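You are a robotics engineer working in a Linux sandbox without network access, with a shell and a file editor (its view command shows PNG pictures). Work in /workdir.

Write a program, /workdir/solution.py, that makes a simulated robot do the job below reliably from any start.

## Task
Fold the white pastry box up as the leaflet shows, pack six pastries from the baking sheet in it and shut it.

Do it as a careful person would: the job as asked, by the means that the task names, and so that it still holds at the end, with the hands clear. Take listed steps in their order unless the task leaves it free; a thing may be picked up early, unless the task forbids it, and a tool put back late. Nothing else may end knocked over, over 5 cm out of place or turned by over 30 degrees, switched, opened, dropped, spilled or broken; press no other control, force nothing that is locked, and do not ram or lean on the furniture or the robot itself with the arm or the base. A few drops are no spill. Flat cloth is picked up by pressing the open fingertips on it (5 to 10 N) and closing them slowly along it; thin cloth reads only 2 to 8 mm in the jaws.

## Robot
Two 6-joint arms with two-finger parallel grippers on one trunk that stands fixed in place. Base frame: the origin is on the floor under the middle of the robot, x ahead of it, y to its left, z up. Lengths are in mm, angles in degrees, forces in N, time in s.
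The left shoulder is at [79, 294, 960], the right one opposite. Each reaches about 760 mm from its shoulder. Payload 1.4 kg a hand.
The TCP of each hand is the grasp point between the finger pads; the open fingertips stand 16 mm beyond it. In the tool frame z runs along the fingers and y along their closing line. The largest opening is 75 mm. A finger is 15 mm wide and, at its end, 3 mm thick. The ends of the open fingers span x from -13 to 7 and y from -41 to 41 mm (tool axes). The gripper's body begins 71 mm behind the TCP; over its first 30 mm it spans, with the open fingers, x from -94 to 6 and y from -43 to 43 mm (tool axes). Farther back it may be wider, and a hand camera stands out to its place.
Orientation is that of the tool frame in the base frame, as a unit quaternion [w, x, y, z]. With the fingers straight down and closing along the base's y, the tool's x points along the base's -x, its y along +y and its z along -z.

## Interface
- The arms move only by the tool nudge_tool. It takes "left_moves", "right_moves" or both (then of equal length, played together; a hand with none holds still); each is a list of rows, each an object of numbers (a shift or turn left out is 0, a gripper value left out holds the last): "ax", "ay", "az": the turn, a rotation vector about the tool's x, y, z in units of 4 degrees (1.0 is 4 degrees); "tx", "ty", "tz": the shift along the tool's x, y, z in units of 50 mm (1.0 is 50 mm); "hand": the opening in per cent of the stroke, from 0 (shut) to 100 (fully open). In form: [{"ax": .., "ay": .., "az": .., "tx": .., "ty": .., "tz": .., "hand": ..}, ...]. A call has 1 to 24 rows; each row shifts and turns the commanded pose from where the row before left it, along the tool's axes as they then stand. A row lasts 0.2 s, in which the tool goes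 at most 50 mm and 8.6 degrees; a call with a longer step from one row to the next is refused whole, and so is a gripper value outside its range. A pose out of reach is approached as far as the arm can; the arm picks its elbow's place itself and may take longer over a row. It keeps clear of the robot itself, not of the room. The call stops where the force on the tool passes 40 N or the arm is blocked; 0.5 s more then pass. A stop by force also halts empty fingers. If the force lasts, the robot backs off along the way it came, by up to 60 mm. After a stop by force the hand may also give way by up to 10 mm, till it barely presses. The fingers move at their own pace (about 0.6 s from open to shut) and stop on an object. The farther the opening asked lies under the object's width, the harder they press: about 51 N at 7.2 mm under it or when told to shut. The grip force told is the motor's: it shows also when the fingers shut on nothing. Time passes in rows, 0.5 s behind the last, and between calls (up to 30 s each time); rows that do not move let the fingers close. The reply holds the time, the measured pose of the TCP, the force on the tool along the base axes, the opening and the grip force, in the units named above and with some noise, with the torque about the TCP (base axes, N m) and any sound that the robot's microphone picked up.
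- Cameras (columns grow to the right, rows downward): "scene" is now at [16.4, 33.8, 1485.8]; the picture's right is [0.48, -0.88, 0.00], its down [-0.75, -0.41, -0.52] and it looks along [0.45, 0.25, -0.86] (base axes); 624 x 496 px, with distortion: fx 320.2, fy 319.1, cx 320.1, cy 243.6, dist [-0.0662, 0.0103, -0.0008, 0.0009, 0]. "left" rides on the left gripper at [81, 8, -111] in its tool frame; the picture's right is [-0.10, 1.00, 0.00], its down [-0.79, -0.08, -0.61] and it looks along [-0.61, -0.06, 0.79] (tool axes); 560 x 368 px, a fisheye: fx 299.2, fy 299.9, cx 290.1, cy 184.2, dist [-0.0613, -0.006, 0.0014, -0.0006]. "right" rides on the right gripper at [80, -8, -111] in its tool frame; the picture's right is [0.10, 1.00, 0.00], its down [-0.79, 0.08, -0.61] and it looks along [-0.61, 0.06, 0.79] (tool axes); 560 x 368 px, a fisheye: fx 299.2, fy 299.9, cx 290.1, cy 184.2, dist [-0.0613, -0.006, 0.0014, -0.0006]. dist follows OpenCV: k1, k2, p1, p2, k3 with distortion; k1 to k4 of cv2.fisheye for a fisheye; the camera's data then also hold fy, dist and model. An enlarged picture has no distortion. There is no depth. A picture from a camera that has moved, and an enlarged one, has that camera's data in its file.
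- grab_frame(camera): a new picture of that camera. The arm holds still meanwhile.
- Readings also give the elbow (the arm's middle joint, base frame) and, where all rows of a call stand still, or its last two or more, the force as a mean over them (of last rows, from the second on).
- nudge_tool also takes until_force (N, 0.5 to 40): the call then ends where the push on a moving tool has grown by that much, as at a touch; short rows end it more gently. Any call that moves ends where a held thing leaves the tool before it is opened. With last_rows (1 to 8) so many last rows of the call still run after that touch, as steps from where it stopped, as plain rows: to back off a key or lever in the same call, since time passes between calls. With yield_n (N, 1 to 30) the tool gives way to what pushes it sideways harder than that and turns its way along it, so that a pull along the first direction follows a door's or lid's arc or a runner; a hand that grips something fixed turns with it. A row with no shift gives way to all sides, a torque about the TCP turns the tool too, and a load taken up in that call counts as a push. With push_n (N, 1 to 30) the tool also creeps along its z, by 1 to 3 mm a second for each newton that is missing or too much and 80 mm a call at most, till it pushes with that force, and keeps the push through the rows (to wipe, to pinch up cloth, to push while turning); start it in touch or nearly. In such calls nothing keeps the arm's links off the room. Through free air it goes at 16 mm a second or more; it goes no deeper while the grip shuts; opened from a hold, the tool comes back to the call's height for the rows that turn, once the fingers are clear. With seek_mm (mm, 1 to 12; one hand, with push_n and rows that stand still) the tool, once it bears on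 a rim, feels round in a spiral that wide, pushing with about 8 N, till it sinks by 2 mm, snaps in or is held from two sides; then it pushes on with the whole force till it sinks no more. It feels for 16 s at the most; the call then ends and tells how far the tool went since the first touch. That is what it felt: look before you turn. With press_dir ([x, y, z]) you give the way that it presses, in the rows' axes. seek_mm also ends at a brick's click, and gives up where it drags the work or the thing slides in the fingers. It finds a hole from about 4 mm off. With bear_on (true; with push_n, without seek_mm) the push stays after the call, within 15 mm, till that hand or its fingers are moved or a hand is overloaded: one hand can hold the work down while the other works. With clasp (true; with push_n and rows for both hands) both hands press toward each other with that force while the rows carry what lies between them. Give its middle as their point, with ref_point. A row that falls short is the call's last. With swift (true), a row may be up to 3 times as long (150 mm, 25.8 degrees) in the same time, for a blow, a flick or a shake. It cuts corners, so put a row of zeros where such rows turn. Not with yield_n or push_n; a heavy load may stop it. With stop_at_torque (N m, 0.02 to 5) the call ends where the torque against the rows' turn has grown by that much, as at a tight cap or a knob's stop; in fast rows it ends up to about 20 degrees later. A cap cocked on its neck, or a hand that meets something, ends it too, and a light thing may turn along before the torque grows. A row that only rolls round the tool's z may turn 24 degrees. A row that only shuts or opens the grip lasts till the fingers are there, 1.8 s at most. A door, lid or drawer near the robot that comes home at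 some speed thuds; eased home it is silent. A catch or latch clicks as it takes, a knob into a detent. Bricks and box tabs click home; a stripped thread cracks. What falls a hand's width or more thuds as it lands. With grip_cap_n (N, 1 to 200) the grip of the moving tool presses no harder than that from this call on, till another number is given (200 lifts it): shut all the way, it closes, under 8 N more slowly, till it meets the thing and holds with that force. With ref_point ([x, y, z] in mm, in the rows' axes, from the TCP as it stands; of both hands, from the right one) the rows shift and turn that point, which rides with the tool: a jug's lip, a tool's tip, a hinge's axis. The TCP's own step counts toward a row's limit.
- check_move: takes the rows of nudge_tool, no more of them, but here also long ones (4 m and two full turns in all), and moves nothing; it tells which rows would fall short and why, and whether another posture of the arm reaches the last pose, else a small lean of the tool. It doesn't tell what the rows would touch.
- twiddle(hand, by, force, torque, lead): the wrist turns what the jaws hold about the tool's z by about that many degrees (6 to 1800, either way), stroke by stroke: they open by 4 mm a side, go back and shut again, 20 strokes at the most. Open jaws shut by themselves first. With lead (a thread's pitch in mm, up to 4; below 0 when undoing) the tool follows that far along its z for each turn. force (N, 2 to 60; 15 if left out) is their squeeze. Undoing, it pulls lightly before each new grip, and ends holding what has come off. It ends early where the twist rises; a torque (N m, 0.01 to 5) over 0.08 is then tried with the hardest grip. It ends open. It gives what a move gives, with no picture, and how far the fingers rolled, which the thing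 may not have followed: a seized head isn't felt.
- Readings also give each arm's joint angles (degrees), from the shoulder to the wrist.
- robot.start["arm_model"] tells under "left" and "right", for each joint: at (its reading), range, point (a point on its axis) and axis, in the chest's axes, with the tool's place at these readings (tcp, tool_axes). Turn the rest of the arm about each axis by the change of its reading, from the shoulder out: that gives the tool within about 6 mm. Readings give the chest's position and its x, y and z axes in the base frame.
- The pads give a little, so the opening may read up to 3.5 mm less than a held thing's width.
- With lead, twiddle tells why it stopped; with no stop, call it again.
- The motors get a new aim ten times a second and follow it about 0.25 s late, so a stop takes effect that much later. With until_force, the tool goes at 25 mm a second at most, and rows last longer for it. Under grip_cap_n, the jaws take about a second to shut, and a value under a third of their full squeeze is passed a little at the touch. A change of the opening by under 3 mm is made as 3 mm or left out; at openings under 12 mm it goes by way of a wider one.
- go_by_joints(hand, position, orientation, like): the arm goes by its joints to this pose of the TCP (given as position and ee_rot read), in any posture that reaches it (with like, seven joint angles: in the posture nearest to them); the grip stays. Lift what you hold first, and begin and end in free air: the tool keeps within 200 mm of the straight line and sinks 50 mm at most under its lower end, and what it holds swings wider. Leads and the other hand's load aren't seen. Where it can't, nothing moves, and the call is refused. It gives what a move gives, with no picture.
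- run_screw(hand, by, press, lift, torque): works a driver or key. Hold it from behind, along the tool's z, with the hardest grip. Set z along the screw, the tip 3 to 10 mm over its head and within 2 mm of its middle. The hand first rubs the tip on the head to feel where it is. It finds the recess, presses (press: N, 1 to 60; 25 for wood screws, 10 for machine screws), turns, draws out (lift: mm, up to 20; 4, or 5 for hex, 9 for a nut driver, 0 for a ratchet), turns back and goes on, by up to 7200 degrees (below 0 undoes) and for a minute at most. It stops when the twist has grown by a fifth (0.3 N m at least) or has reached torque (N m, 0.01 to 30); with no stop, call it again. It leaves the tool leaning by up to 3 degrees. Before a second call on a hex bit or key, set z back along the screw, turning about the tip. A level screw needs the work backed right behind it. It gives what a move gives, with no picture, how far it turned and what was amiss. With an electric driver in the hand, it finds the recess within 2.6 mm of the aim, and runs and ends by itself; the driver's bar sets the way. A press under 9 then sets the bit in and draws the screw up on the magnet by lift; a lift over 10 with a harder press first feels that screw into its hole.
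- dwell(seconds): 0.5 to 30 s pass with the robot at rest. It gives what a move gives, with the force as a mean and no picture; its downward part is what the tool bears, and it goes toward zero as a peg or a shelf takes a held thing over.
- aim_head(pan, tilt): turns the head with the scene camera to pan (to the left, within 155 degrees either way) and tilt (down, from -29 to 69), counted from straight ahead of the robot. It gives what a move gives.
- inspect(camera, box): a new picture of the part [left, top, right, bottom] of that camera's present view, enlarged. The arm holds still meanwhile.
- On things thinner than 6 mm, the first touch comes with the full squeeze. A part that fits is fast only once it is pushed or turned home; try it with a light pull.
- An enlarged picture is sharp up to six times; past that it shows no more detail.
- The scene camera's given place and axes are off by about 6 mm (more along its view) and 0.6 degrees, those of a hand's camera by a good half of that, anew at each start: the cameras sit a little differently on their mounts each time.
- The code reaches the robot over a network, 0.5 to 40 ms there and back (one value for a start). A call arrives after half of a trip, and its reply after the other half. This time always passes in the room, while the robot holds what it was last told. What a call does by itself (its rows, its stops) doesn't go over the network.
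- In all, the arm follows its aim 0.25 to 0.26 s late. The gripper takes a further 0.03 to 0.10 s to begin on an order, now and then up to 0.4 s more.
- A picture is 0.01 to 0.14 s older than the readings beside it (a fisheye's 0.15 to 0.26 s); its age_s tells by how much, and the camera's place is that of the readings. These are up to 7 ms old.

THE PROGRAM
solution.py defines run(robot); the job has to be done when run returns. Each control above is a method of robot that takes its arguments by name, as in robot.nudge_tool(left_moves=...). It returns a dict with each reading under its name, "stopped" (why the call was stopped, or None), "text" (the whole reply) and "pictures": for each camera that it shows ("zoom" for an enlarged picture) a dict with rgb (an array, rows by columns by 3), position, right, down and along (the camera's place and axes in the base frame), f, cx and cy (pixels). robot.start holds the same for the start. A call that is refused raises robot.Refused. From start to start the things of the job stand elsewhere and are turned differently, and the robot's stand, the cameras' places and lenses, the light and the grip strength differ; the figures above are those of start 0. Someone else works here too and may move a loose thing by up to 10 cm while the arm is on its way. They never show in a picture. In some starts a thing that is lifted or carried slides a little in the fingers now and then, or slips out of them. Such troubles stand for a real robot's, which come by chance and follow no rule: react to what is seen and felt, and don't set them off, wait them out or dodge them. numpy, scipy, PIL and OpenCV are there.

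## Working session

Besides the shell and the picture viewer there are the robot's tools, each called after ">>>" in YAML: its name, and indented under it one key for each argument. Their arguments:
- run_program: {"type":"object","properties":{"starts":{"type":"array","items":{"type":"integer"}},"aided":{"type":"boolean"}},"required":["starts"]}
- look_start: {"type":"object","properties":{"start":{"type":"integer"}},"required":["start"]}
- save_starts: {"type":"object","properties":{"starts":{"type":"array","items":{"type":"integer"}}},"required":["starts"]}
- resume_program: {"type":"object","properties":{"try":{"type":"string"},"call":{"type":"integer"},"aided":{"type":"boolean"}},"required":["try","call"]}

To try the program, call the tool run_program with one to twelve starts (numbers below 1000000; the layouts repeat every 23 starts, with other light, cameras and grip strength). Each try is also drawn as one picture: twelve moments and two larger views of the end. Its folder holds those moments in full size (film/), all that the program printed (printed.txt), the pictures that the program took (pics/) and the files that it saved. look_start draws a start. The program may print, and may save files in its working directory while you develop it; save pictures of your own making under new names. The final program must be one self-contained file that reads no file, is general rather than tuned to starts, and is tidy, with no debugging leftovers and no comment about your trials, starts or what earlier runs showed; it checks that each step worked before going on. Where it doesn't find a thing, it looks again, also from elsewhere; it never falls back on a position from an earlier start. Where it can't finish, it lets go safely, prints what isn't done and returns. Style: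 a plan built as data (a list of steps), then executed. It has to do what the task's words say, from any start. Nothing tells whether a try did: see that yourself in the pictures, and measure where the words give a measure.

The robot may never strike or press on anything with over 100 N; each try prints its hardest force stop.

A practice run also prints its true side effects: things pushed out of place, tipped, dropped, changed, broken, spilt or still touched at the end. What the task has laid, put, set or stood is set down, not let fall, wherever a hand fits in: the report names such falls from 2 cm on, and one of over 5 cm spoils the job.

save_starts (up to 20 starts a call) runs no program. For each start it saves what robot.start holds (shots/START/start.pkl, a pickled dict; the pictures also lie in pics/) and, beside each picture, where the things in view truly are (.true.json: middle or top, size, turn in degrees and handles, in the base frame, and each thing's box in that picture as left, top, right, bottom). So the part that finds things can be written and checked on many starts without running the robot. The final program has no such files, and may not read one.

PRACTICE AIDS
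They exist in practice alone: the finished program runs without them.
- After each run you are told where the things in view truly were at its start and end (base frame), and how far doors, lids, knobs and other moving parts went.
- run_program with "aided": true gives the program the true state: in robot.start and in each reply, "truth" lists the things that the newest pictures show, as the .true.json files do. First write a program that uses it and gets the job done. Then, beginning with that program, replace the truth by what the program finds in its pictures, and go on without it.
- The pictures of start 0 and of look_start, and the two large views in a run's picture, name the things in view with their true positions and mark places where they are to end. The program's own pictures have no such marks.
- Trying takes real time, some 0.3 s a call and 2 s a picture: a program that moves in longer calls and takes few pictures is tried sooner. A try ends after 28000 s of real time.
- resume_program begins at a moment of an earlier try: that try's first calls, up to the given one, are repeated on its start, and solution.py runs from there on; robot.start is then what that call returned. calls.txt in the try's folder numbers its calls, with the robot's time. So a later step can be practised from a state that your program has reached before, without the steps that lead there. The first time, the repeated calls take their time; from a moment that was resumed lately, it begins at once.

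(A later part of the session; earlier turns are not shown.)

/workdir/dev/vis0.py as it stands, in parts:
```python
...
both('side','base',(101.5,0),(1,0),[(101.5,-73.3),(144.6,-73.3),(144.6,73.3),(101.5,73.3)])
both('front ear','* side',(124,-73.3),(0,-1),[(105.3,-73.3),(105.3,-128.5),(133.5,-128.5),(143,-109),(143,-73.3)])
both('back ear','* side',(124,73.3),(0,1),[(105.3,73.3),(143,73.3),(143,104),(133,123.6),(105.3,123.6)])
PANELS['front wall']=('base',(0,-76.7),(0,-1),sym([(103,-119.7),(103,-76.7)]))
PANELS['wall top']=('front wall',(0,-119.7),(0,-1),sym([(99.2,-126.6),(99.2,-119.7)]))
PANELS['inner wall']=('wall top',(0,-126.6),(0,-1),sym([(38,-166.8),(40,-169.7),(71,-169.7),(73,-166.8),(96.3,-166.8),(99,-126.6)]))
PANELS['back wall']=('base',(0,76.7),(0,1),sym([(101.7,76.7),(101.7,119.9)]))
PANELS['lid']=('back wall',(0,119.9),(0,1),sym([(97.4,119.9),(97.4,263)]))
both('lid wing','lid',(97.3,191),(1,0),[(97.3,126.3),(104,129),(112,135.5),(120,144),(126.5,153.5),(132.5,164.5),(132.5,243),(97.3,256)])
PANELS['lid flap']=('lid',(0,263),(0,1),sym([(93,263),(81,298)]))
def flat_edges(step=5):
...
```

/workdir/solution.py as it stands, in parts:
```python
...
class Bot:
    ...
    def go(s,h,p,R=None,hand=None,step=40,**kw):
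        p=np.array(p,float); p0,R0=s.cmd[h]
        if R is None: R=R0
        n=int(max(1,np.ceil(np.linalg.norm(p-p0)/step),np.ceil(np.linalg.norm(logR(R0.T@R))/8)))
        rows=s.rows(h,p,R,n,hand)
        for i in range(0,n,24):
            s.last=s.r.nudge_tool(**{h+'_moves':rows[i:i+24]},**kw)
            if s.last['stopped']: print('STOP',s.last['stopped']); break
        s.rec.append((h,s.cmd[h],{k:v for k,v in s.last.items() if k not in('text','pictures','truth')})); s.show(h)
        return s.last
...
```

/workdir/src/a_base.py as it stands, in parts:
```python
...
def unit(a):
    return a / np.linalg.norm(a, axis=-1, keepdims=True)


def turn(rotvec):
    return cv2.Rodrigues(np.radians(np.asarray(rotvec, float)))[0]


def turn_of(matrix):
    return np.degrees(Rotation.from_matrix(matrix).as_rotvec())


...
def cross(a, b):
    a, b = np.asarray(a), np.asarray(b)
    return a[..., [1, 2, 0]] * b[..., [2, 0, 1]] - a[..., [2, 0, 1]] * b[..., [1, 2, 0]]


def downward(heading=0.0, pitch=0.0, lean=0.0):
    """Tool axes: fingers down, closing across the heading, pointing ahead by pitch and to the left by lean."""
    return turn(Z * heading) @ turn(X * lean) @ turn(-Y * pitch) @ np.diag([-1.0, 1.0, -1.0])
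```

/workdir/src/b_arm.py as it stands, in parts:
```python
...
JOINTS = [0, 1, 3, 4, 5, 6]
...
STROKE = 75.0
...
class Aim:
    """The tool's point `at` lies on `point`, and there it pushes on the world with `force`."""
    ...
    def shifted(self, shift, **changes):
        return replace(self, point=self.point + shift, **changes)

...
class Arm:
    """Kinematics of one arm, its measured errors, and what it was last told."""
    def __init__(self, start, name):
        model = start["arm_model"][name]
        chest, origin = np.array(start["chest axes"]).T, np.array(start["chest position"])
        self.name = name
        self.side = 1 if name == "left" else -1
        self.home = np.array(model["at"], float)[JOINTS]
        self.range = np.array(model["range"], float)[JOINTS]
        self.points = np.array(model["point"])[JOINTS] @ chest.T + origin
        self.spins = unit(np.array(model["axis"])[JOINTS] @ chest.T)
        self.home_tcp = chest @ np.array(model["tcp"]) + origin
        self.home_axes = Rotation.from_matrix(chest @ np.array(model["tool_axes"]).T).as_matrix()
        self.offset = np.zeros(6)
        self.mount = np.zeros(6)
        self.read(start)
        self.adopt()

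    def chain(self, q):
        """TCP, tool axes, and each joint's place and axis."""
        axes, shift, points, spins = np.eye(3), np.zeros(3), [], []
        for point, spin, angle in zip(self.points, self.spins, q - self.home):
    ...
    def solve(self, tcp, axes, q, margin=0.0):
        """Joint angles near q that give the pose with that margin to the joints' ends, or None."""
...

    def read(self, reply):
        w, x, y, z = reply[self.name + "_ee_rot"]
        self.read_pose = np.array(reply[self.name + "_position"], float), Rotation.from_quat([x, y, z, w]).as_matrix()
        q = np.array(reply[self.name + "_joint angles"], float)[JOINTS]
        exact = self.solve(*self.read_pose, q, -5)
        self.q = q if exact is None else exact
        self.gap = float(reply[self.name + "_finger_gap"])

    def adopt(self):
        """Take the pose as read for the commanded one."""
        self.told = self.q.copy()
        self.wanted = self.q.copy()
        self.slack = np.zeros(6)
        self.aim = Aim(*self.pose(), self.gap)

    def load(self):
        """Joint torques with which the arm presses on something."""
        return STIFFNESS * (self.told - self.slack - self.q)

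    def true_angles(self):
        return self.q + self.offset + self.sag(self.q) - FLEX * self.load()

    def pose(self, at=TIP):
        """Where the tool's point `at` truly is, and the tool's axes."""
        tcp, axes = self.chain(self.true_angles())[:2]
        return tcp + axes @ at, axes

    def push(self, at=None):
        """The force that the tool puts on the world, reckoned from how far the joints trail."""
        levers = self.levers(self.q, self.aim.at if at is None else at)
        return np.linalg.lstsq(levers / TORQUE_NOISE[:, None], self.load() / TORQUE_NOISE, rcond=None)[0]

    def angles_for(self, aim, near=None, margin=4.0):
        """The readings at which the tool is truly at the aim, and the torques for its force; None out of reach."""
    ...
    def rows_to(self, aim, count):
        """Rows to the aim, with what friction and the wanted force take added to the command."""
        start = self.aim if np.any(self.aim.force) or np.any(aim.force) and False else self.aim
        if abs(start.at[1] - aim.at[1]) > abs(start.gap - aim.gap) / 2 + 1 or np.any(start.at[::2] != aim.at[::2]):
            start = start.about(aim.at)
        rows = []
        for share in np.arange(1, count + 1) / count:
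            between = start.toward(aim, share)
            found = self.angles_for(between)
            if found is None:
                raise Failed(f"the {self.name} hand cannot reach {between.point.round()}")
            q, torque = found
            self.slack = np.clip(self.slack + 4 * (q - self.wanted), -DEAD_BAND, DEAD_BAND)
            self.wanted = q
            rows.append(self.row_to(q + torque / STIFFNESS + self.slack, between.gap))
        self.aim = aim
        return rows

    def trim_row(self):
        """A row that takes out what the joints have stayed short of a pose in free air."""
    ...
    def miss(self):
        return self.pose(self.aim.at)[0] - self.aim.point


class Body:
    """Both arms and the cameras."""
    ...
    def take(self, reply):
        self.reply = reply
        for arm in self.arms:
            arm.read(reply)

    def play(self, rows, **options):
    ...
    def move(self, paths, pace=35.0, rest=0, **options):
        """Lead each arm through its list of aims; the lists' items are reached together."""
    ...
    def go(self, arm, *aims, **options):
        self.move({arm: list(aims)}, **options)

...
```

```bash
cd /workdir/src; python3 - <<'E'
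s=open('b_arm.py').read()
s=s.replace("        start = self.aim if np.any(self.aim.force) or np.any(aim.force) and False else self.aim\n","        start = self.aim\n")
open('b_arm.py','w').write(s)
E
cat > c_box.py <<'E'

# ---------------------------------------------------------------- the blank

TABLE = 740.0
CARD = 2.8


@dataclass
class Panel:
    parent: str
    hinge: np.ndarray       # a point of the crease in the flat blank
    outward: np.ndarray     # from the crease into this panel
    outline: np.ndarray


def blank_panels():
    def mirrored(points):
        return [(-u, v) for u, v in points[::-1]]

    def add(name, parent, hinge, outward, outline):
        panels[name] = Panel(parent, vec(*hinge, CARD / 2), vec(*outward, 0), np.array(outline, float))

    def middle(name, parent, hinge, way, half):
        add(name, parent, (0, hinge), (0, way), half + mirrored(half))

    def pair(name, parent, hinge, outward, outline):
        add("right " + name, parent.format("right"), hinge, outward, outline)
        add("left " + name, parent.format("left"), (-hinge[0], hinge[1]), (-outward[0], outward[1]), mirrored(outline))

    panels = {}
    middle("base", None, 0, 0, [(101.5, -76.7), (101.5, 76.7)])
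    pair("side", "base", (101.5, 0), (1, 0), [(101.5, -73.3), (144.6, -73.3), (144.6, 73.3), (101.5, 73.3)])
    pair("front ear", "{} side", (124, -73.3), (0, -1),
         [(105.3, -73.3), (105.3, -128.5), (133.5, -128.5), (143, -109), (143, -73.3)])
    pair("back ear", "{} side", (124, 73.3), (0, 1), [(105.3, 73.3), (143, 73.3), (143, 104), (133, 123.6), (105.3, 123.6)])
    middle("front wall", "base", -76.7, -1, [(103, -119.7), (103, -76.7)])
    middle("wall top", "front wall", -119.7, -1, [(99.2, -126.6), (99.2, -119.7)])
    middle("inner wall", "wall top", -126.6, -1,
           [(38, -166.8), (40, -169.7), (71, -169.7), (73, -166.8), (96.3, -166.8), (99, -126.6)])
    middle("back wall", "base", 76.7, 1, [(101.7, 76.7), (101.7, 119.9)])
    middle("lid", "back wall", 119.9, 1, [(97.4, 119.9), (97.4, 263)])
    pair("lid wing", "lid", (97.3, 191), (1, 0),
         [(97.3, 126.3), (104, 129), (112, 135.5), (120, 144), (126.5, 153.5), (132.5, 164.5), (132.5, 243), (97.3, 256)])
    middle("lid flap", "lid", 263, 1, [(93, 263), (81, 298)])
    return panels


PANELS = blank_panels()
SLOTS = [np.array([(u - 18.5, -72.3), (u - 18.5, -67.4), (u + 18.5, -67.4), (u + 18.5, -72.3)]) for u in (-56.4, 56.4)]


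def edge_samples(outline, step):
    """Points along a polygon's sides, with their normals to the right of the way round."""
    points, normals = [], []
    for a, b in zip(outline, np.roll(outline, -1, axis=0)):
        length = np.linalg.norm(b - a)
        count = max(1, int(length / step)) if length >= 6 else 0
        for share in (np.arange(count) + 0.5) / max(count, 1):
            points.append(a + (b - a) * (1.5 + share * (length - 3)) / length)
            normals.append(vec(b[1] - a[1], a[0] - b[0]) / length)
    return np.reshape(points, (-1, 2)), np.reshape(normals, (-1, 2))


def within(outline, points):
    """Which of the points lie inside the polygon."""
    inside = np.zeros(points.shape[:-1], bool)
    x, y = points[..., 0], points[..., 1]
    for (ax, ay), (bx, by) in zip(outline, np.roll(outline, -1, axis=0)):
        if ay != by:
            inside ^= ((ay > y) != (by > y)) & (x < ax + (y - ay) * (bx - ax) / (by - ay))
    return inside


def cut_edges(name, step=5.0):
    """Samples of a panel's cut edges (not its creases), with outward normals, in the flat blank."""
    points, normals = edge_samples(PANELS[name].outline, step)
    free = ~np.any([within(panel.outline, points + normals) for panel in PANELS.values()], axis=0)
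    parts = [(points[free], normals[free])] + [edge_samples(slot, step) for slot in SLOTS if name == "base"]
    return tuple(np.vstack(column) for column in zip(*parts))


CUTS = {name: cut_edges(name) for name in PANELS}


@dataclass
class Box:
    """Where the box lies and how far each crease is folded."""
    x: float
    y: float
    yaw: float
    folds: dict = field(default_factory=dict)

    @property
    def axes(self):
        return turn(Z * self.yaw)

    def at(self, u, v=None, w=0.0):
        """A point of the box frame in the base frame."""
        local = u if v is None else vec(u, v, w)
        return local @ self.axes.T + vec(self.x, self.y, TABLE)

    def local(self, points):
        return (points - vec(self.x, self.y, TABLE)) @ self.axes

    def folded(self, changes):
        return replace(self, folds={**self.folds, **changes})

    def placement(self, name):
        """The turn and shift that take a panel from the flat blank to its place in the base frame."""
        panel = PANELS[name]
        if panel.parent is None:
            return self.axes, vec(self.x, self.y, TABLE)
        axes, shift = self.placement(panel.parent)
        fold = turn(cross(panel.outward, Z) * self.folds.get(name, 0.0))
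        return axes @ fold, shift + axes @ (panel.hinge - fold @ panel.hinge)

    def on(self, name, points):
        """Points of a panel, given in the flat blank, in the base frame."""
        axes, shift = self.placement(name)
        return np.asarray(points, float) @ axes.T + shift


def lifted(points, height):
    return np.column_stack([points, np.full(len(points), height)])


FLAT_POINTS = lifted(np.vstack([points for points, _ in CUTS.values()]), CARD)
FLAT_NORMALS = lifted(np.vstack([normals for _, normals in CUTS.values()]), 0.0)

E
cat > d_see.py <<'E'

# ---------------------------------------------------------------- cameras

@dataclass
class View:
    """A picture with its camera's place and axes (columns: right, down, along)."""
    lens: dict
    place: np.ndarray
    axes: np.ndarray
    hidden: np.ndarray = None       # pixels where the robot itself may show

    @classmethod
    def of(cls, picture):
        axes = np.column_stack([picture["right"], picture["down"], picture["along"]])
        return cls(picture, np.array(picture["position"], float), Rotation.from_matrix(axes).as_matrix())

    @property
    def rgb(self):
        return self.lens["rgb"]

    def moved(self, change):
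        return replace(self, place=self.place + change[:3], axes=turn(change[3:]) @ self.axes)

    def pixels(self, points):
        lens, local = self.lens, (np.asarray(points, float) - self.place) @ self.axes
        depth = np.maximum(local[..., 2], 1.0)
        x, y = local[..., 0] / depth, local[..., 1] / depth
        if lens.get("model") == "fisheye":
            radius = np.maximum(np.hypot(local[..., 0], local[..., 1]), 1e-9)
            angle = np.minimum(np.arctan2(radius, local[..., 2]), 1.6)
            scale = angle * (1 + sum(k * angle ** (2 * i + 2) for i, k in enumerate(lens["dist"]))) / radius
            x, y = local[..., 0] * scale, local[..., 1] * scale
        elif lens.get("model") == "radial":
            k1, k2, p1, p2, k3 = lens["dist"]
            square = x * x + y * y
            gain = 1 + k1 * square + k2 * square ** 2 + k3 * square ** 3
            x, y = (x * gain + 2 * p1 * x * y + p2 * (square + 2 * x * x),
                    y * gain + 2 * p2 * x * y + p1 * (square + 2 * y * y))
        return np.stack([lens["f"] * x + lens["cx"], lens.get("fy", lens["f"]) * y + lens["cy"]], -1)


def sample(image, pixels, outside=None):
    columns, rows = np.ascontiguousarray(np.moveaxis(pixels, -1, 0), np.float32)
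    if outside is None:
        return cv2.remap(image, columns, rows, cv2.INTER_LINEAR, borderMode=cv2.BORDER_REPLICATE)
    return cv2.remap(image, columns, rows, cv2.INTER_NEAREST, borderValue=outside)


def hand_parts(gap):
    """Corners of convex pieces that enclose the gripper, in the tool frame."""
    finger = [(6, 0, 16), (-5, 0, 16), (6, 2.5, 16), (-5, 2.5, 16), (6, 0, -12), (6, 6, -12), (-28, 6, -12), (-28, 0, -12)]
    root = finger[4:] + [(6, 25, -55), (6, 0, -65), (-65, 25, -52), (-90, 25, -65), (-90, 0, -65), (6, 25, -65)]
    parts = [(np.array(part, float) + vec(0, gap / 2, 0)) * vec(1, side, 1) for side in (1, -1) for part in (finger, root)]
    return parts + [np.array([(x, y, z) for x in (-94, 8) for y in (-45, 45) for z in (-64, -100)], float)]


def filled(corners):
    first, second = np.triu_indices(len(corners), 1)
    return np.vstack([corners] + [corners[first] * t + corners[second] * (1 - t) for t in (0.25, 0.5, 0.75)])


def paint(view, parts, grow):
    mask = np.zeros(view.rgb.shape[:2], np.uint8)
    for corners in parts:
        pixels = np.clip(view.pixels(filled(corners)), -4000, 4000)
        cv2.fillConvexPoly(mask, cv2.convexHull(pixels.round().astype(np.int32)), 1)
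    return cv2.dilate(mask, np.ones((2 * grow + 1, 2 * grow + 1), np.uint8))


def picture_normals(view, points, normals, tangents):
    """Pixels of edge points, and the edges' normals there."""
    pixels = view.pixels(points)
    along = view.pixels(points + tangents) - pixels
    across = unit(np.stack([-along[:, 1], along[:, 0]], -1) + 1e-9)
    return pixels, across * np.sign(((view.pixels(points + normals) - pixels) * across).sum(1))[:, None]


def find_steps(image, hidden, pixels, across, reach):
    """How far along its normal each point's step from bright to dark lies, and whether there is one."""
    offsets = np.arange(-reach - 1, reach + 1.01, 0.5)
    line = pixels[:, None] + offsets[None, :, None] * across[:, None]
    beside = np.stack([-across[:, 1], across[:, 0]], -1)[:, None]
    profile = sum(sample(image, line + k * beside) for k in (-1.5, 0, 1.5)) / 3
    blocked = sample(hidden, line, 1)[:, 2:-2] > 0
    drop = profile[:, :-4] - profile[:, 4:]
    clear = (drop / (profile[:, :-4] + profile[:, 4:] + 20) > 0.06) & ~blocked
    offsets, index = offsets[2:-2], np.arange(len(pixels))
    best = np.clip(np.argmax(drop * clear * np.exp(-0.5 * (offsets / reach) ** 2), 1), 1, len(offsets) - 2)
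    before, peak, after = drop[index, best - 1], drop[index, best], drop[index, best + 1]
    fraction = np.clip((before - after) / (2 * np.minimum(before - 2 * peak + after, -1e-6)), -1, 1)
    return offsets[best] + 0.5 * fraction, clear[index, best] & ~blocked[:, len(offsets) // 2]


def fit_outline(view, place, spread, reaches):
    """Fit the flat blank's outline. place(values) gives the view and the box that the values stand for.

    Returns the values, their information matrix, and the numbers of matched and of found edge points.
    """
    image = cv2.GaussianBlur(view.rgb[..., 2].astype(np.float32), (0, 0), 0.6)
    values, prior = np.zeros(len(spread)), np.asarray(spread, float) ** -2

    def project(trial):
        seen, box = place(trial)
        return seen.pixels(box.at(FLAT_POINTS))

    for reach in reaches:
        seen, box = place(values)
        normals = FLAT_NORMALS @ box.axes.T
        pixels, across = picture_normals(seen, box.at(FLAT_POINTS), normals, cross(Z, normals))
        offsets, found = find_steps(image, view.hidden, pixels, across, reach)
        slopes = np.stack([((project(values + 0.01 * e) - pixels) * across).sum(1) / 0.01 for e in np.eye(len(values))], 1)
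        slopes, offsets, change = slopes[found], offsets[found], np.zeros(len(values))
        for scale in reach / vec(2, 4, 6, 8):
            weights = (1 + ((offsets - slopes @ change) / max(scale, 0.4)) ** 2) ** -1.5 / max(scale, 0.7) ** 2 / 3
            information = slopes.T @ (slopes * weights[:, None]) + np.diag(prior)
            change = np.linalg.solve(information, slopes.T @ (weights * offsets) - values * prior)
        values = values + change
    return values, information, int((np.abs(offsets - slopes @ change) < 1).sum()), int(found.sum())


def fit_view(view, box, spread, reaches=(28, 20, 14, 9, 5, 3, 2, 2)):
    """Where the camera must be for the flat blank to show as it does."""
    change, *rest = fit_outline(view, lambda values: (view.moved(values), box), spread, reaches)
    return (view.moved(change), *rest)


@dataclass
class HandShot:
    """A hand camera's picture with what is needed to place it once the arm's errors are known."""
    arm: Arm
    angles: np.ndarray
    place: np.ndarray       # of the camera in the tool frame
    axes: np.ndarray
    read: View

    def view(self, offset, mount):
        tcp, axes = self.arm.chain(self.angles + offset)[:2]
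        return replace(self.read, place=tcp + axes @ (self.place + mount[:3]), axes=axes @ turn(mount[3:]) @ self.axes)


def hand_shot(body, arm):
    body.take(body.robot.grab_frame(camera=arm.name))
    view, (tcp, axes) = View.of(body.reply["pictures"][arm.name]), arm.read_pose
    view.hidden = paint(view, [part @ axes.T + tcp for part in hand_parts(arm.gap)], 9)
    return HandShot(arm, arm.true_angles() - arm.offset, axes.T @ (view.place - tcp), axes.T @ view.axes, view)


def fit_arms(arms, sightings, box, known):
    """Joint offsets and camera mounts from views of the blank that were fitted with the blank at `box`."""
    spread = np.r_[np.tile([1, 0.8, 0.8, 2, 1.5, 2, 3, 3, 3, 0.3, 0.3, 0.3], 2), 15, 15, 2]

    def split(values):
        errors = {arm: (values[12 * i:12 * i + 6], values[12 * i + 6:12 * i + 12]) for i, arm in enumerate(arms)}
        return errors, Box(*(vec(box.x, box.y, box.yaw) + values[24:]))

    def misfit(values):
        errors, true_box = split(values)
        parts = [values / spread]
        for shot, fitted, root in sightings:
            view = shot.view(*errors[shot.arm])
            shift = box.at(true_box.local(view.place)) - fitted.place
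            parts.append(root @ np.r_[shift, turn_of(box.axes @ true_box.axes.T @ view.axes @ fitted.axes.T)])
        return np.concatenate(parts)

    result = least_squares(misfit, known, x_scale=spread, loss="soft_l1", f_scale=2.0, max_nfev=12)
    errors, true_box = split(result.x)
    return result.x, errors, true_box, np.sqrt(np.mean(result.fun[len(spread):] ** 2))

E
cat > /workdir/dev/devlib.py <<'E'

# ---- development helpers
import pickle, os, json, time
np.set_printoptions(precision=1,suppress=True,linewidth=220)
def log(*a):
    with open('log.txt','a') as f: f.write(' '.join(str(x) for x in a)+'\n')
class Counted:
    def __init__(s,robot,n=0): s._r=robot; s.n=n; s.start=robot.start; s.Refused=robot.Refused; s.truth={}; s.note(robot.start)
    def note(s,r):
        s.fresh={}
        for t in r.get('truth') or []:
            n=t['name']; n=n[17:] if n.startswith('white pastry box ') else n
            s.truth[n]=t; s.fresh[n]=t
    def __getattr__(s,k):
        f=getattr(s._r,k)
        def g(**kw):
            s.n+=1; r=f(**kw)
            if r.get('pictures'): s.note(r)
            return r
        return g
    def __getstate__(s): return {}
    def __setstate__(s,d): pass
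def true_box(robot):
    t=robot.truth['white pastry box']
    return Box(t['centre'][0],t['centre'][1],t['yaw'],{k:v['now'] for k,v in robot.truth.items() if 'now' in v})
def checkpoint(name,body,**things):
    r=body.robot; body.robot=None; rep=body.reply; body.reply=None
    d=dict(n=r.n,truth=r.truth,arms=[{k:(vars(v) if isinstance(v,Aim) else v) for k,v in vars(a).items()} for a in body.arms],things=things)
    pickle.dump(d,open(f'ck_{name}.pkl','wb')); body.robot=r; body.reply=rep; log('CHECKPOINT',name,'call',r.n)
def restore(path,robot):
    d=pickle.load(open(path,'rb')); body=Body.__new__(Body); arms=[]
    for v in d['arms']:
        a=Arm.__new__(Arm); vars(a).update(v); a.aim=Aim(**v['aim']); arms.append(a)
    body.left,body.right=arms; body.arms=tuple(arms); body.robot=Counted(robot,d['n']); body.robot.truth=d['truth']; body.reply=robot.start
    return body,d['things']
def peek(body,point,half=60):
    "zoomed scene picture round a point, for the true state"
    u=body.scene.pixels(point); body.robot.inspect(camera='scene',box=[int(u[0]-half),int(u[1]-half*.8),int(u[0]+half),int(u[1]+half*.8)])
    f=body.robot.fresh; b=f.get('white pastry box')
    return {k:v['now'] for k,v in f.items() if abs(v.get('now',0))>0.4},(b['centre'],b['yaw'],b['tilt']) if b else None
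E
cat > /workdir/dev/x1.py <<'E'
def calibration_aims(arm,box,count=8):
    rng=np.random.default_rng(1); found=[]
    for _ in range(600):
        point=box.at(rng.uniform(-110,110),rng.uniform(-110,90),rng.uniform(60,130))
        away=point-arm.points[0]
        axes=downward(np.degrees(np.arctan2(away[1],away[0]))+rng.uniform(-65,65),rng.uniform(-10,35),rng.uniform(-50,50))
        aim=Aim(point,axes,STROKE); camera=aim.tcp()+axes@vec(81,0,-111); along=axes@vec(-.61,0,.79)
        if camera[2]<TABLE+90 or camera[0]<230 or along[2]>-.55: continue
        hit=box.local(camera+along*(TABLE-camera[2])/along[2])
        if abs(hit[0])>100 or not -110<hit[1]<170: continue
        q=arm.angles_for(aim,arm.home,12)
        if q is not None: found.append((aim,q[0]))
        if len(found)>=80: break
    Q=np.array([q for _,q in found]); pick=[int(np.argmin(np.linalg.norm(Q-Q.mean(0),axis=1)))]
    while len(pick)<count: pick.append(int(np.argmax(np.min([np.linalg.norm(Q-Q[i],axis=1) for i in pick],axis=0))))
    order=[pick.pop(0)]
    while pick: order.append(pick.pop(int(np.argmin([np.abs(Q[i]-Q[order[-1]]).max() for i in pick]))))
    return [found[i][0] for i in order]
def park_aim(arm): return Aim(vec(250,arm.side*470,TABLE+220),downward(0),STROKE)
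def calibrate(body,box):
    sightings=[]; known=np.zeros(27); true=box
    for arm in body.arms:
        aims=calibration_aims(arm,box)
        body.go(arm,aims[0].shifted(Z*70),pace=45)
        for aim in aims:
            body.go(arm,aim,pace=45,rest=1); shot=hand_shot(body,arm)
            v=shot.view(arm.offset,arm.mount); v=replace(v,place=box.at(true.local(v.place)),axes=box.axes@true.axes.T@v.axes)
            fitted,info,good,n=fit_view(v,box,[10,10,10,3,3,3])
            if good>=100 and good>=.8*n:
                root=np.linalg.cholesky(np.linalg.inv(np.linalg.inv(info)+np.diag([.6]*3+[.15]*3)**2)).T
                sightings.append((shot,fitted,root))
            log(arm.name,good,n,fitted.place-v.place,turn_of(fitted.axes@v.axes.T),'miss',arm.miss())
        body.go(arm,aims[0].shifted(Z*70),park_aim(arm),pace=45)
    known,errors,true,rms=fit_arms(body.arms,sightings,box,known)
    for arm in body.arms:
        arm.offset,arm.mount=errors[arm]; arm.aim=Aim(*arm.pose(),arm.gap); log(arm.name,arm.offset,arm.mount)
    log('box',true,'rms',rms,'n',len(sightings))
    return true
def finger(side,gap): return vec(0,side*gap/2,16)
def run(robot):
    t0=time.time()
    body=Body(Counted(robot)); box=true_box(body.robot); log(box)
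    body.move({a:[park_aim(a)] for a in body.arms},pace=45)
    box=calibrate(body,Box(box.x,box.y,box.yaw)); log('real',time.time()-t0,'sim',body.reply['time_s'])
    body.take(body.robot.grab_frame(camera='scene')); sc=body.reply['pictures']['scene']
    checkpoint('cal',body,box=(box.x,box.y,box.yaw),scene=sc)
    L=body.left; rng=np.random.default_rng(0)
    for i in range(6):
        body.go(L,Aim(box.at(rng.uniform(-100,100),rng.uniform(-60,60),rng.uniform(20,60)),downward(box.yaw+90+rng.uniform(-30,30),rng.uniform(0,20),rng.uniform(-30,30)),50))
        m=[L.miss(),'F',L.push()]
        for k in range(3): body.play({L:[L.trim_row()]}); m.append(L.miss())
        log(*m)
    for u,v in((0,0),(60,-40),(-60,40)):
        body.go(L,Aim(box.at(u,v,20),downward(box.yaw+90),10))
        body.go(L,Aim(box.at(u,v,CARD),downward(box.yaw+90),10,force=-Z*6),pace=10)
        log('touch',box.local(L.pose()[0]),L.push())
        body.go(L,Aim(box.at(u,v,20),downward(box.yaw+90),10))
    body.go(L,park_aim(L))
    r=body.robot.nudge_tool(left_moves=[{'tx':-.9}]*14); log(r['text'])
    r=body.robot.nudge_tool(left_moves=[{'tx':.5}]*2); log(r['text'])
E
cat > /workdir/dev/mk <<'E'
#!/bin/bash
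cd /workdir; cat src/[a-d]_*.py dev/devlib.py $(for f in "$@"; do echo dev/$f; done) > solution.py; python3 -c "import ast,sys;exec(compile(open('solution.py').read(),'solution.py','exec'))" && echo built
E
chmod +x /workdir/dev/mk; /workdir/dev/mk x1.py
```

```text
built
```

>>> run_program:
  starts: [9,12]
  aided: true

```text
start 9: the program crashed; ended at 7 s after 4 calls; force stops 0; side effects: none; picture: runs/015_start9/film.png
truly, at the start (base frame, mm): white pastry box middle [436.0, 98.0, 741.0], turned -72.0 degrees; pastry middle [448.0, -270.0, 753.0], turned -116.0 degrees; white pastry box inside top [437.0, 99.0, 743.0], turned -72.0 degrees; pastry middle [445.0, -348.0, 753.0], turned 129.0 degrees; pastry middle [526.0, -272.0, 753.0], turned 122.0 degrees; pastry middle [450.0, -192.0, 753.0], turned 153.0 degrees; pastry middle [528.0, -195.0, 753.0], turned -65.0 degrees; pastry middle [523.0, -350.0, 753.0], turned -138.0 degrees; white pastry box inner wall middle [295.0, 54.0, 741.0], turned to -0.0 degrees (shut 90.0, open 0.0); white pastry box wall top middle [318.0, 61.0, 741.0], turned to -0.0 degrees (shut 90.0, open 0.0); white pastry box front wall middle [342.0, 69.0, 741.0], turned to -0.0 degrees (shut 90.0, open 0.0); white pastry box right front ear middle [377.0, -49.0, 741.0], turned to -0.0 degrees (shut 90.0, open 0.0); white pastry box left front ear middle [303.0, 185.0, 741.0], turned to 0.0 degrees (shut 90.0, open 0.0); white pastry box right side middle [473.0, -19.0, 741.0], turned to 0.0 degrees (shut 90.0, open 0.0); white pastry box left side middle [399.0, 216.0, 741.0], turned to 0.0 degrees (shut 90.0, open 0.0); white pastry box back wall middle [529.0, 128.0, 741.0], turned to -0.0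 degrees (shut 90.0, open 0.0)
truly, at the end (base frame, mm): white pastry box middle [436.0, 98.0, 741.0], turned -72.0 degrees; pastry middle [448.0, -270.0, 753.0], turned -116.0 degrees; white pastry box inside top [437.0, 99.0, 743.0], turned -72.0 degrees; pastry middle [445.0, -348.0, 753.0], turned 129.0 degrees; pastry middle [526.0, -272.0, 753.0], turned 122.0 degrees; pastry middle [450.0, -192.0, 753.0], turned 153.0 degrees; pastry middle [528.0, -195.0, 753.0], turned -65.0 degrees; pastry middle [523.0, -350.0, 753.0], turned -138.0 degrees; white pastry box left side middle [399.0, 216.0, 741.0], turned to 0.0 degrees (shut 90.0, open 0.0); white pastry box front wall middle [342.0, 69.0, 741.0], turned to -0.0 degrees (shut 90.0, open 0.0); white pastry box back wall middle [529.0, 128.0, 741.0], turned to -0.0 degrees (shut 90.0, open 0.0); white pastry box left back ear middle [492.0, 245.0, 741.0], turned to 0.0 degrees (shut 90.0, open 0.0); white pastry box left front ear middle [303.0, 185.0, 741.0], turned to 0.0 degrees (shut 90.0, open 0.0); white pastry box wall top middle [318.0, 61.0, 741.0], turned to -0.0 degrees (shut 90.0, open 0.0); white pastry box inner wall middle [295.0, 54.0, 741.0], turned to -0.0 degrees (shut 90.0, open 0.0); white pastry box right side middle [473.0, -19.0, 741.0], turned to 0.0 degrees (shut 90.0, open 0.0)
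truly, parts that move: white pastry box inner wall turns from 90 (shut) to 0 (open) degrees: -0 at the start, -0 to -0 on the way, -0 at the end; white pastry box wall top turns from 90 (shut) to 0 (open) degrees: -0 at the start, -0 to -0 on the way, -0 at the end; white pastry box front wall turns from 90 (shut) to 0 (open) degrees: -0 at the start, -0 to -0 on the way, -0 at the end; white pastry box right front ear turns from 90 (shut) to 0 (open) degrees: -0 at the start, -0 to -0 on the way, -0 at the end; white pastry box left front ear turns from 90 (shut) to 0 (open) degrees: 0 at the start, 0 to 0 on the way, 0 at the end; white pastry box right side turns from 90 (shut) to 0 (open) degrees: 0 at the start, 0 to 0 on the way, 0 at the end; white pastry box left side turns from 90 (shut) to 0 (open) degrees: 0 at the start, 0 to 0 on the way, 0 at the end; white pastry box back wall turns from 90 (shut) to 0 (open) degrees: -0 at the start, -0 to -0 on the way, -0 at the end
Traceback (most recent call last):
  File "solution.py", line 669, in run
    box=calibrate(body,Box(box.x,box.y,box.yaw)); log('real',time.time()-t0,'sim',body.reply['time_s'])
  File "solution.py", line 651, in calibrate
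    body.go(arm,aim,pace=45,rest=1); shot=hand_shot(body,arm)
                                          ~~~~~~~~~^^^^^^^^^^
  File "solution.py", line 559, in hand_shot
    body.take(body.robot.grab_frame(camera=arm.name))
    ~~~~~~~~~^^^^^^^^^^^^^^^^^^^^^^^^^^^^^^^^^^^^^^^^
  File "solution.py", line 252, in take
    arm.read(reply)
    ~~~~~~~~^^^^^^^
  File "solution.py", line 149, in read
    w, x, y, z = reply[self.name + "_ee_rot"]
                 ~~~~~^^^^^^^^^^^^^^^^^^^^^^^
KeyError: 'left_ee_rot'

start 12: the program crashed; ended at 6 s after 4 calls; force stops 0; side effects: none; picture: runs/015_start12/film.png
truly, at the start (base frame, mm): white pastry box middle [441.0, 244.0, 741.0], turned -89.0 degrees; pastry middle [465.0, -193.0, 753.0], turned 143.0 degrees; white pastry box inside top [442.0, 244.0, 743.0], turned -89.0 degrees; pastry middle [365.0, -145.0, 753.0], turned 174.0 degrees; pastry middle [491.0, -267.0, 753.0], turned -117.0 degrees; pastry middle [417.0, -293.0, 753.0], turned 150.0 degrees; pastry middle [439.0, -120.0, 753.0], turned -44.0 degrees; pastry middle [391.0, -219.0, 753.0], turned -95.0 degrees; baking sheet middle [428.0, -206.0, 744.0], turned -71.0 degrees; white pastry box right front ear middle [343.0, 119.0, 741.0], turned to -0.0 degrees (shut 90.0, open 0.0); white pastry box right side middle [443.0, 121.0, 741.0], turned to 0.0 degrees (shut 90.0, open 0.0); white pastry box inner wall middle [293.0, 241.0, 741.0], turned to 0.0 degrees (shut 90.0, open 0.0); white pastry box wall top middle [318.0, 242.0, 741.0], turned to -0.0 degrees (shut 90.0, open 0.0); white pastry box front wall middle [342.0, 242.0, 741.0], turned to -0.0 degrees (shut 90.0, open 0.0); white pastry box right back ear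 middle [540.0, 123.0, 741.0], turned to 0.0 degrees (shut 90.0, open 0.0); leaflet middle [705.0, -185.0, 873.0], turned -101.0 degrees
truly, at the end (base frame, mm): white pastry box middle [441.0, 244.0, 741.0], turned -89.0 degrees; pastry middle [465.0, -193.0, 753.0], turned 143.0 degrees; white pastry box inside top [442.0, 244.0, 743.0], turned -89.0 degrees; pastry middle [365.0, -145.0, 753.0], turned 174.0 degrees; pastry middle [491.0, -267.0, 753.0], turned -117.0 degrees; pastry middle [417.0, -293.0, 753.0], turned 150.0 degrees; pastry middle [439.0, -120.0, 753.0], turned -44.0 degrees; pastry middle [391.0, -219.0, 753.0], turned -95.0 degrees; white pastry box left side middle [439.0, 367.0, 741.0], turned to 0.0 degrees (shut 90.0, open 0.0); white pastry box front wall middle [342.0, 242.0, 741.0], turned to -0.0 degrees (shut 90.0, open 0.0); white pastry box back wall middle [539.0, 246.0, 741.0], turned to -0.0 degrees (shut 90.0, open 0.0); white pastry box left back ear middle [536.0, 369.0, 741.0], turned to 0.0 degrees (shut 90.0, open 0.0); white pastry box left front ear middle [338.0, 365.0, 741.0], turned to -0.0 degrees (shut 90.0, open 0.0); white pastry box wall top middle [318.0, 242.0, 741.0], turned to -0.0 degrees (shut 90.0, open 0.0); white pastry box inner wall middle [293.0, 241.0, 741.0], turned to 0.0 degrees (shut 90.0, open 0.0); white pastry box right side middle [443.0, 121.0, 741.0], turned to 0.0 degrees (shut 90.0, open 0.0)
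truly, parts that move: white pastry box right front ear turns from 90 (shut) to 0 (open) degrees: -0 at the start, -0 to -0 on the way, -0 at the end; white pastry box right side turns from 90 (shut) to 0 (open) degrees: 0 at the start, 0 to 0 on the way, 0 at the end; white pastry box inner wall turns from 90 (shut) to 0 (open) degrees: 0 at the start, 0 to 0 on the way, 0 at the end; white pastry box wall top turns from 90 (shut) to 0 (open) degrees: -0 at the start, -0 to -0 on the way, -0 at the end; white pastry box front wall turns from 90 (shut) to 0 (open) degrees: -0 at the start, -0 to -0 on the way, -0 at the end; white pastry box right back ear turns from 90 (shut) to 0 (open) degrees: 0 at the start, 0 to 0 on the way, 0 at the end; white pastry box left front ear turns from 90 (shut) to 0 (open) degrees: -0 at the start, -0 to -0 on the way, -0 at the end; white pastry box left side turns from 90 (shut) to 0 (open) degrees: 0 at the start, 0 to 0 on the way, 0 at the end
Traceback (most recent call last):
  File "solution.py", line 669, in run
    box=calibrate(body,Box(box.x,box.y,box.yaw)); log('real',time.time()-t0,'sim',body.reply['time_s'])
  File "solution.py", line 651, in calibrate
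    body.go(arm,aim,pace=45,rest=1); shot=hand_shot(body,arm)
                                          ~~~~~~~~~^^^^^^^^^^
  File "solution.py", line 559, in hand_shot
    body.take(body.robot.grab_frame(camera=arm.name))
    ~~~~~~~~~^^^^^^^^^^^^^^^^^^^^^^^^^^^^^^^^^^^^^^^^
  File "solution.py", line 252, in take
    arm.read(reply)
    ~~~~~~~~^^^^^^^
  File "solution.py", line 149, in read
    w, x, y, z = reply[self.name + "_ee_rot"]
                 ~~~~~^^^^^^^^^^^^^^^^^^^^^^^
KeyError: 'left_ee_rot'
```

```bash
cd /workdir/runs; ls -d 015*; cat 015*/log.txt | cut -c1-260
```

```text
015_start12
015_start9
Box(x=441.0, y=244.0, yaw=-89.0, folds={'right front ear': -0.0, 'right side': 0.0, 'inner wall': 0.0, 'wall top': -0.0, 'front wall': -0.0, 'right back ear': 0.0})
Box(x=436.0, y=98.0, yaw=-72.0, folds={'inner wall': -0.0, 'wall top': -0.0, 'front wall': -0.0, 'right front ear': -0.0, 'left front ear': 0.0, 'right side': 0.0, 'left side': 0.0, 'back wall': -0.0})
```

```bash
cd /workdir/src; python3 - <<'E'
s=open('d_see.py').read()
a=s.index("@dataclass\nclass HandShot"); b=s.index("def fit_arms")
s=s[:a]+'''@dataclass
class HandShot:
    """A hand camera's picture with what is needed to place it once the arm's errors are known."""
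    arm: Arm
    angles: np.ndarray
    read: View

    def view(self, offset, mount):
        tcp, axes = self.arm.chain(self.angles + offset)[:2]
        place, frame = self.arm.camera
        return replace(self.read, place=tcp + axes @ (place + mount[:3]), axes=axes @ turn(mount[3:]) @ frame)


def hand_shot(body, arm):
    view = View.of(body.robot.grab_frame(camera=arm.name)["pictures"][arm.name])
    axes = view.axes @ arm.camera[1].T
    tcp = view.place - axes @ arm.camera[0]
    view.hidden = paint(view, [part @ axes.T + tcp for part in hand_parts(arm.gap)], 9)
    arm.note(tcp, axes, arm.q)
    return HandShot(arm, arm.true_angles() - arm.offset, view)


'''+s[b:]
open('d_see.py','w').write(s)
s=open('b_arm.py').read()
a=s.index("    def read(self, reply):"); b=s.index("    def adopt")
s=s[:a]+'''    def note(self, tcp, axes, near):
        exact = self.solve(tcp, axes, near, -5)
        self.q = near if exact is None else exact

    def read(self, reply):
        w, x, y, z = reply[self.name + "_ee_rot"]
        self.note(np.array(reply[self.name + "_position"], float), Rotation.from_quat([x, y, z, w]).as_matrix(),
                  np.array(reply[self.name + "_joint angles"], float)[JOINTS])
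        self.gap = float(reply[self.name + "_finger_gap"])

'''+s[b:]
s=s.replace('''        self.read(start)
        self.adopt()
''','''        self.read(start)
        self.adopt()
        camera, (tcp, axes) = start["pictures"][name], self.chain(self.q)[:2]
        frame = Rotation.from_matrix(np.column_stack([camera["right"], camera["down"], camera["along"]])).as_matrix()
        self.camera = axes.T @ (camera["position"] - tcp), axes.T @ frame
''')
open('b_arm.py','w').write(s)
s=open('../dev/x1.py').read()
s=s.replace("body.take(body.robot.grab_frame(camera='scene')); sc=body.reply['pictures']['scene']","sc=body.robot.grab_frame(camera='scene')['pictures']['scene']")
open('../dev/x1.py','w').write(s)
E
/workdir/dev/mk x1.py
```

```text
built
```

>>> run_program:
  starts: [9]
  aided: true

```text
start 9: the program crashed; ended at 39 s after 28 calls; force stops 0; side effects: none; picture: runs/016_start9/film.png
truly, at the start (base frame, mm): white pastry box middle [436.0, 98.0, 741.0], turned -72.0 degrees; pastry middle [448.0, -270.0, 753.0], turned -116.0 degrees; white pastry box inside top [437.0, 99.0, 743.0], turned -72.0 degrees; pastry middle [445.0, -348.0, 753.0], turned 129.0 degrees; pastry middle [526.0, -272.0, 753.0], turned 122.0 degrees; pastry middle [450.0, -192.0, 753.0], turned 153.0 degrees; pastry middle [528.0, -195.0, 753.0], turned -65.0 degrees; pastry middle [523.0, -350.0, 753.0], turned -138.0 degrees; white pastry box inner wall middle [295.0, 54.0, 741.0], turned to -0.0 degrees (shut 90.0, open 0.0); white pastry box wall top middle [318.0, 61.0, 741.0], turned to -0.0 degrees (shut 90.0, open 0.0); white pastry box front wall middle [342.0, 69.0, 741.0], turned to -0.0 degrees (shut 90.0, open 0.0); white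 pastry box right front ear middle [377.0, -49.0, 741.0], turned to -0.0 degrees (shut 90.0, open 0.0); white pastry box left front ear middle [303.0, 185.0, 741.0], turned to 0.0 degrees (shut 90.0, open 0.0); white pastry box right side middle [473.0, -19.0, 741.0], turned to 0.0 degrees (shut 90.0, open 0.0); white pastry box left side middle [399.0, 216.0, 741.0], turned to 0.0 degrees (shut 90.0, open 0.0); white pastry box back wall middle [529.0, 128.0, 741.0], turned to -0.0 degrees (shut 90.0, open 0.0)
truly, at the end (base frame, mm): white pastry box middle [436.0, 98.0, 741.0], turned -72.0 degrees; pastry middle [448.0, -270.0, 753.0], turned -116.0 degrees; white pastry box inside top [437.0, 99.0, 743.0], turned -72.0 degrees; pastry middle [445.0, -348.0, 753.0], turned 129.0 degrees; pastry middle [526.0, -272.0, 753.0], turned 122.0 degrees; pastry middle [450.0, -192.0, 753.0], turned 153.0 degrees; pastry middle [528.0, -195.0, 753.0], turned -65.0 degrees; pastry middle [523.0, -350.0, 753.0], turned -138.0 degrees; white pastry box right side middle [473.0, -19.0, 741.0], turned to 0.0 degrees (shut 90.0, open 0.0); white pastry box front wall middle [342.0, 69.0, 741.0], turned to -0.0 degrees (shut 90.0, open 0.0); white pastry box right front ear middle [377.0, -49.0, 741.0], turned to -0.0 degrees (shut 90.0, open 0.0); white pastry box back wall middle [529.0, 128.0, 741.0], turned to -0.0 degrees (shut 90.0, open 0.0); white pastry box wall top middle [318.0, 61.0, 741.0], turned to -0.0 degrees (shut 90.0, open 0.0); white pastry box right back ear middle [566.0, 11.0, 741.0], turned to 0.0 degrees (shut 90.0, open 0.0); white pastry box inner wall middle [295.0, 54.0, 741.0], turned to -0.0 degrees (shut 90.0, open 0.0); white pastry box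 left side middle [399.0, 216.0, 741.0], turned to 0.0 degrees (shut 90.0, open 0.0)
truly, parts that move: white pastry box inner wall turns from 90 (shut) to 0 (open) degrees: -0 at the start, -0 to -0 on the way, -0 at the end; white pastry box wall top turns from 90 (shut) to 0 (open) degrees: -0 at the start, -0 to -0 on the way, -0 at the end; white pastry box front wall turns from 90 (shut) to 0 (open) degrees: -0 at the start, -0 to -0 on the way, -0 at the end; white pastry box right front ear turns from 90 (shut) to 0 (open) degrees: -0 at the start, -0 to -0 on the way, -0 at the end; white pastry box left front ear turns from 90 (shut) to 0 (open) degrees: 0 at the start, 0 to 0 on the way, 0 at the end; white pastry box right side turns from 90 (shut) to 0 (open) degrees: 0 at the start, 0 to 0 on the way, 0 at the end; white pastry box left side turns from 90 (shut) to 0 (open) degrees: 0 at the start, 0 to 0 on the way, 0 at the end; white pastry box back wall turns from 90 (shut) to 0 (open) degrees: -0 at the start, -0 to -0 on the way, -0 at the end
Traceback (most recent call last):
  File "solution.py", line 675, in run
    box=calibrate(body,Box(box.x,box.y,box.yaw)); log('real',time.time()-t0,'sim',body.reply['time_s'])
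  File "solution.py", line 657, in calibrate
    body.go(arm,aim,pace=45,rest=1); shot=hand_shot(body,arm)
    ~~~~~~~^^^^^^^^^^^^^^^^^^^^^^^^
  File "solution.py", line 286, in go
    self.move({arm: list(aims)}, **options)
    ~~~~~~~~~^^^^^^^^^^^^^^^^^^^^^^^^^^^^^^
  File "solution.py", line 278, in move
    rows[arm] += arm.rows_to(aim, count)
                 ~~~~~~~~~~~^^^^^^^^^^^^
  File "solution.py", line 221, in rows_to
    raise Failed(f"the {self.name} hand cannot reach {between.point.round()}")
<run_path>.Failed: the right hand cannot reach [419.  52. 846.]
```

```bash
cd /workdir/runs; ls -d 016*; cat 016*/log.txt | cut -c1-260
```

```text
016_start9
Box(x=436.0, y=98.0, yaw=-72.0, folds={'inner wall': -0.0, 'wall top': -0.0, 'front wall': -0.0, 'right front ear': -0.0, 'left front ear': 0.0, 'right side': 0.0, 'left side': 0.0, 'back wall': -0.0})
left 254 261 [-1.   7.5  3.1] [-0.9 -0.8 -0.4] miss [ 0.3 -0.5 -3.7]
left 160 170 [1.2 7.1 6.2] [-0.7 -0.1 -0.3] miss [-2.1  0.1  0.4]
left 170 180 [-4.4  0.5  7. ] [-0.4 -0.6 -0.7] miss [-1.  -1.  -0.8]
left 141 154 [-3.5  4.9  5.1] [-0.6 -1.7 -0.2] miss [-0.7 -0.2  0.9]
left 195 200 [-2.9  4.2  1.4] [-0.9 -1.7  0.1] miss [-0.1  2.1 -2.4]
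left 190 193 [-2.7  3.2  1.9] [ 0.  -1.2 -0.5] miss [-1.7 -0.9 -0.7]
left 186 197 [5.3 6.4 2.2] [-0.5  0.1 -0.8] miss [-0.3  1.3 -1.4]
left 198 205 [4.3 6.9 1.4] [-1.7 -1.2 -0.6] miss [-1.4  0.4 -0. ]
right 216 219 [12.1 -5.8  5.9] [-0.6  1.6 -0.2] miss [-1.8  1.7 -0.6]
right 189 198 [13.1 -4.1 -0. ] [-1.   1.2 -0.3] miss [-1.1 -0.3  1. ]
right 210 221 [ 9.9 -3.2  2.7] [-0.5  1.3 -0.5] miss [-0.9 -0.4  0.2]
right 192 200 [11.5 -5.1  2.1] [-0.3  1.2 -0.7] miss [-1.   2.5  1. ]
```

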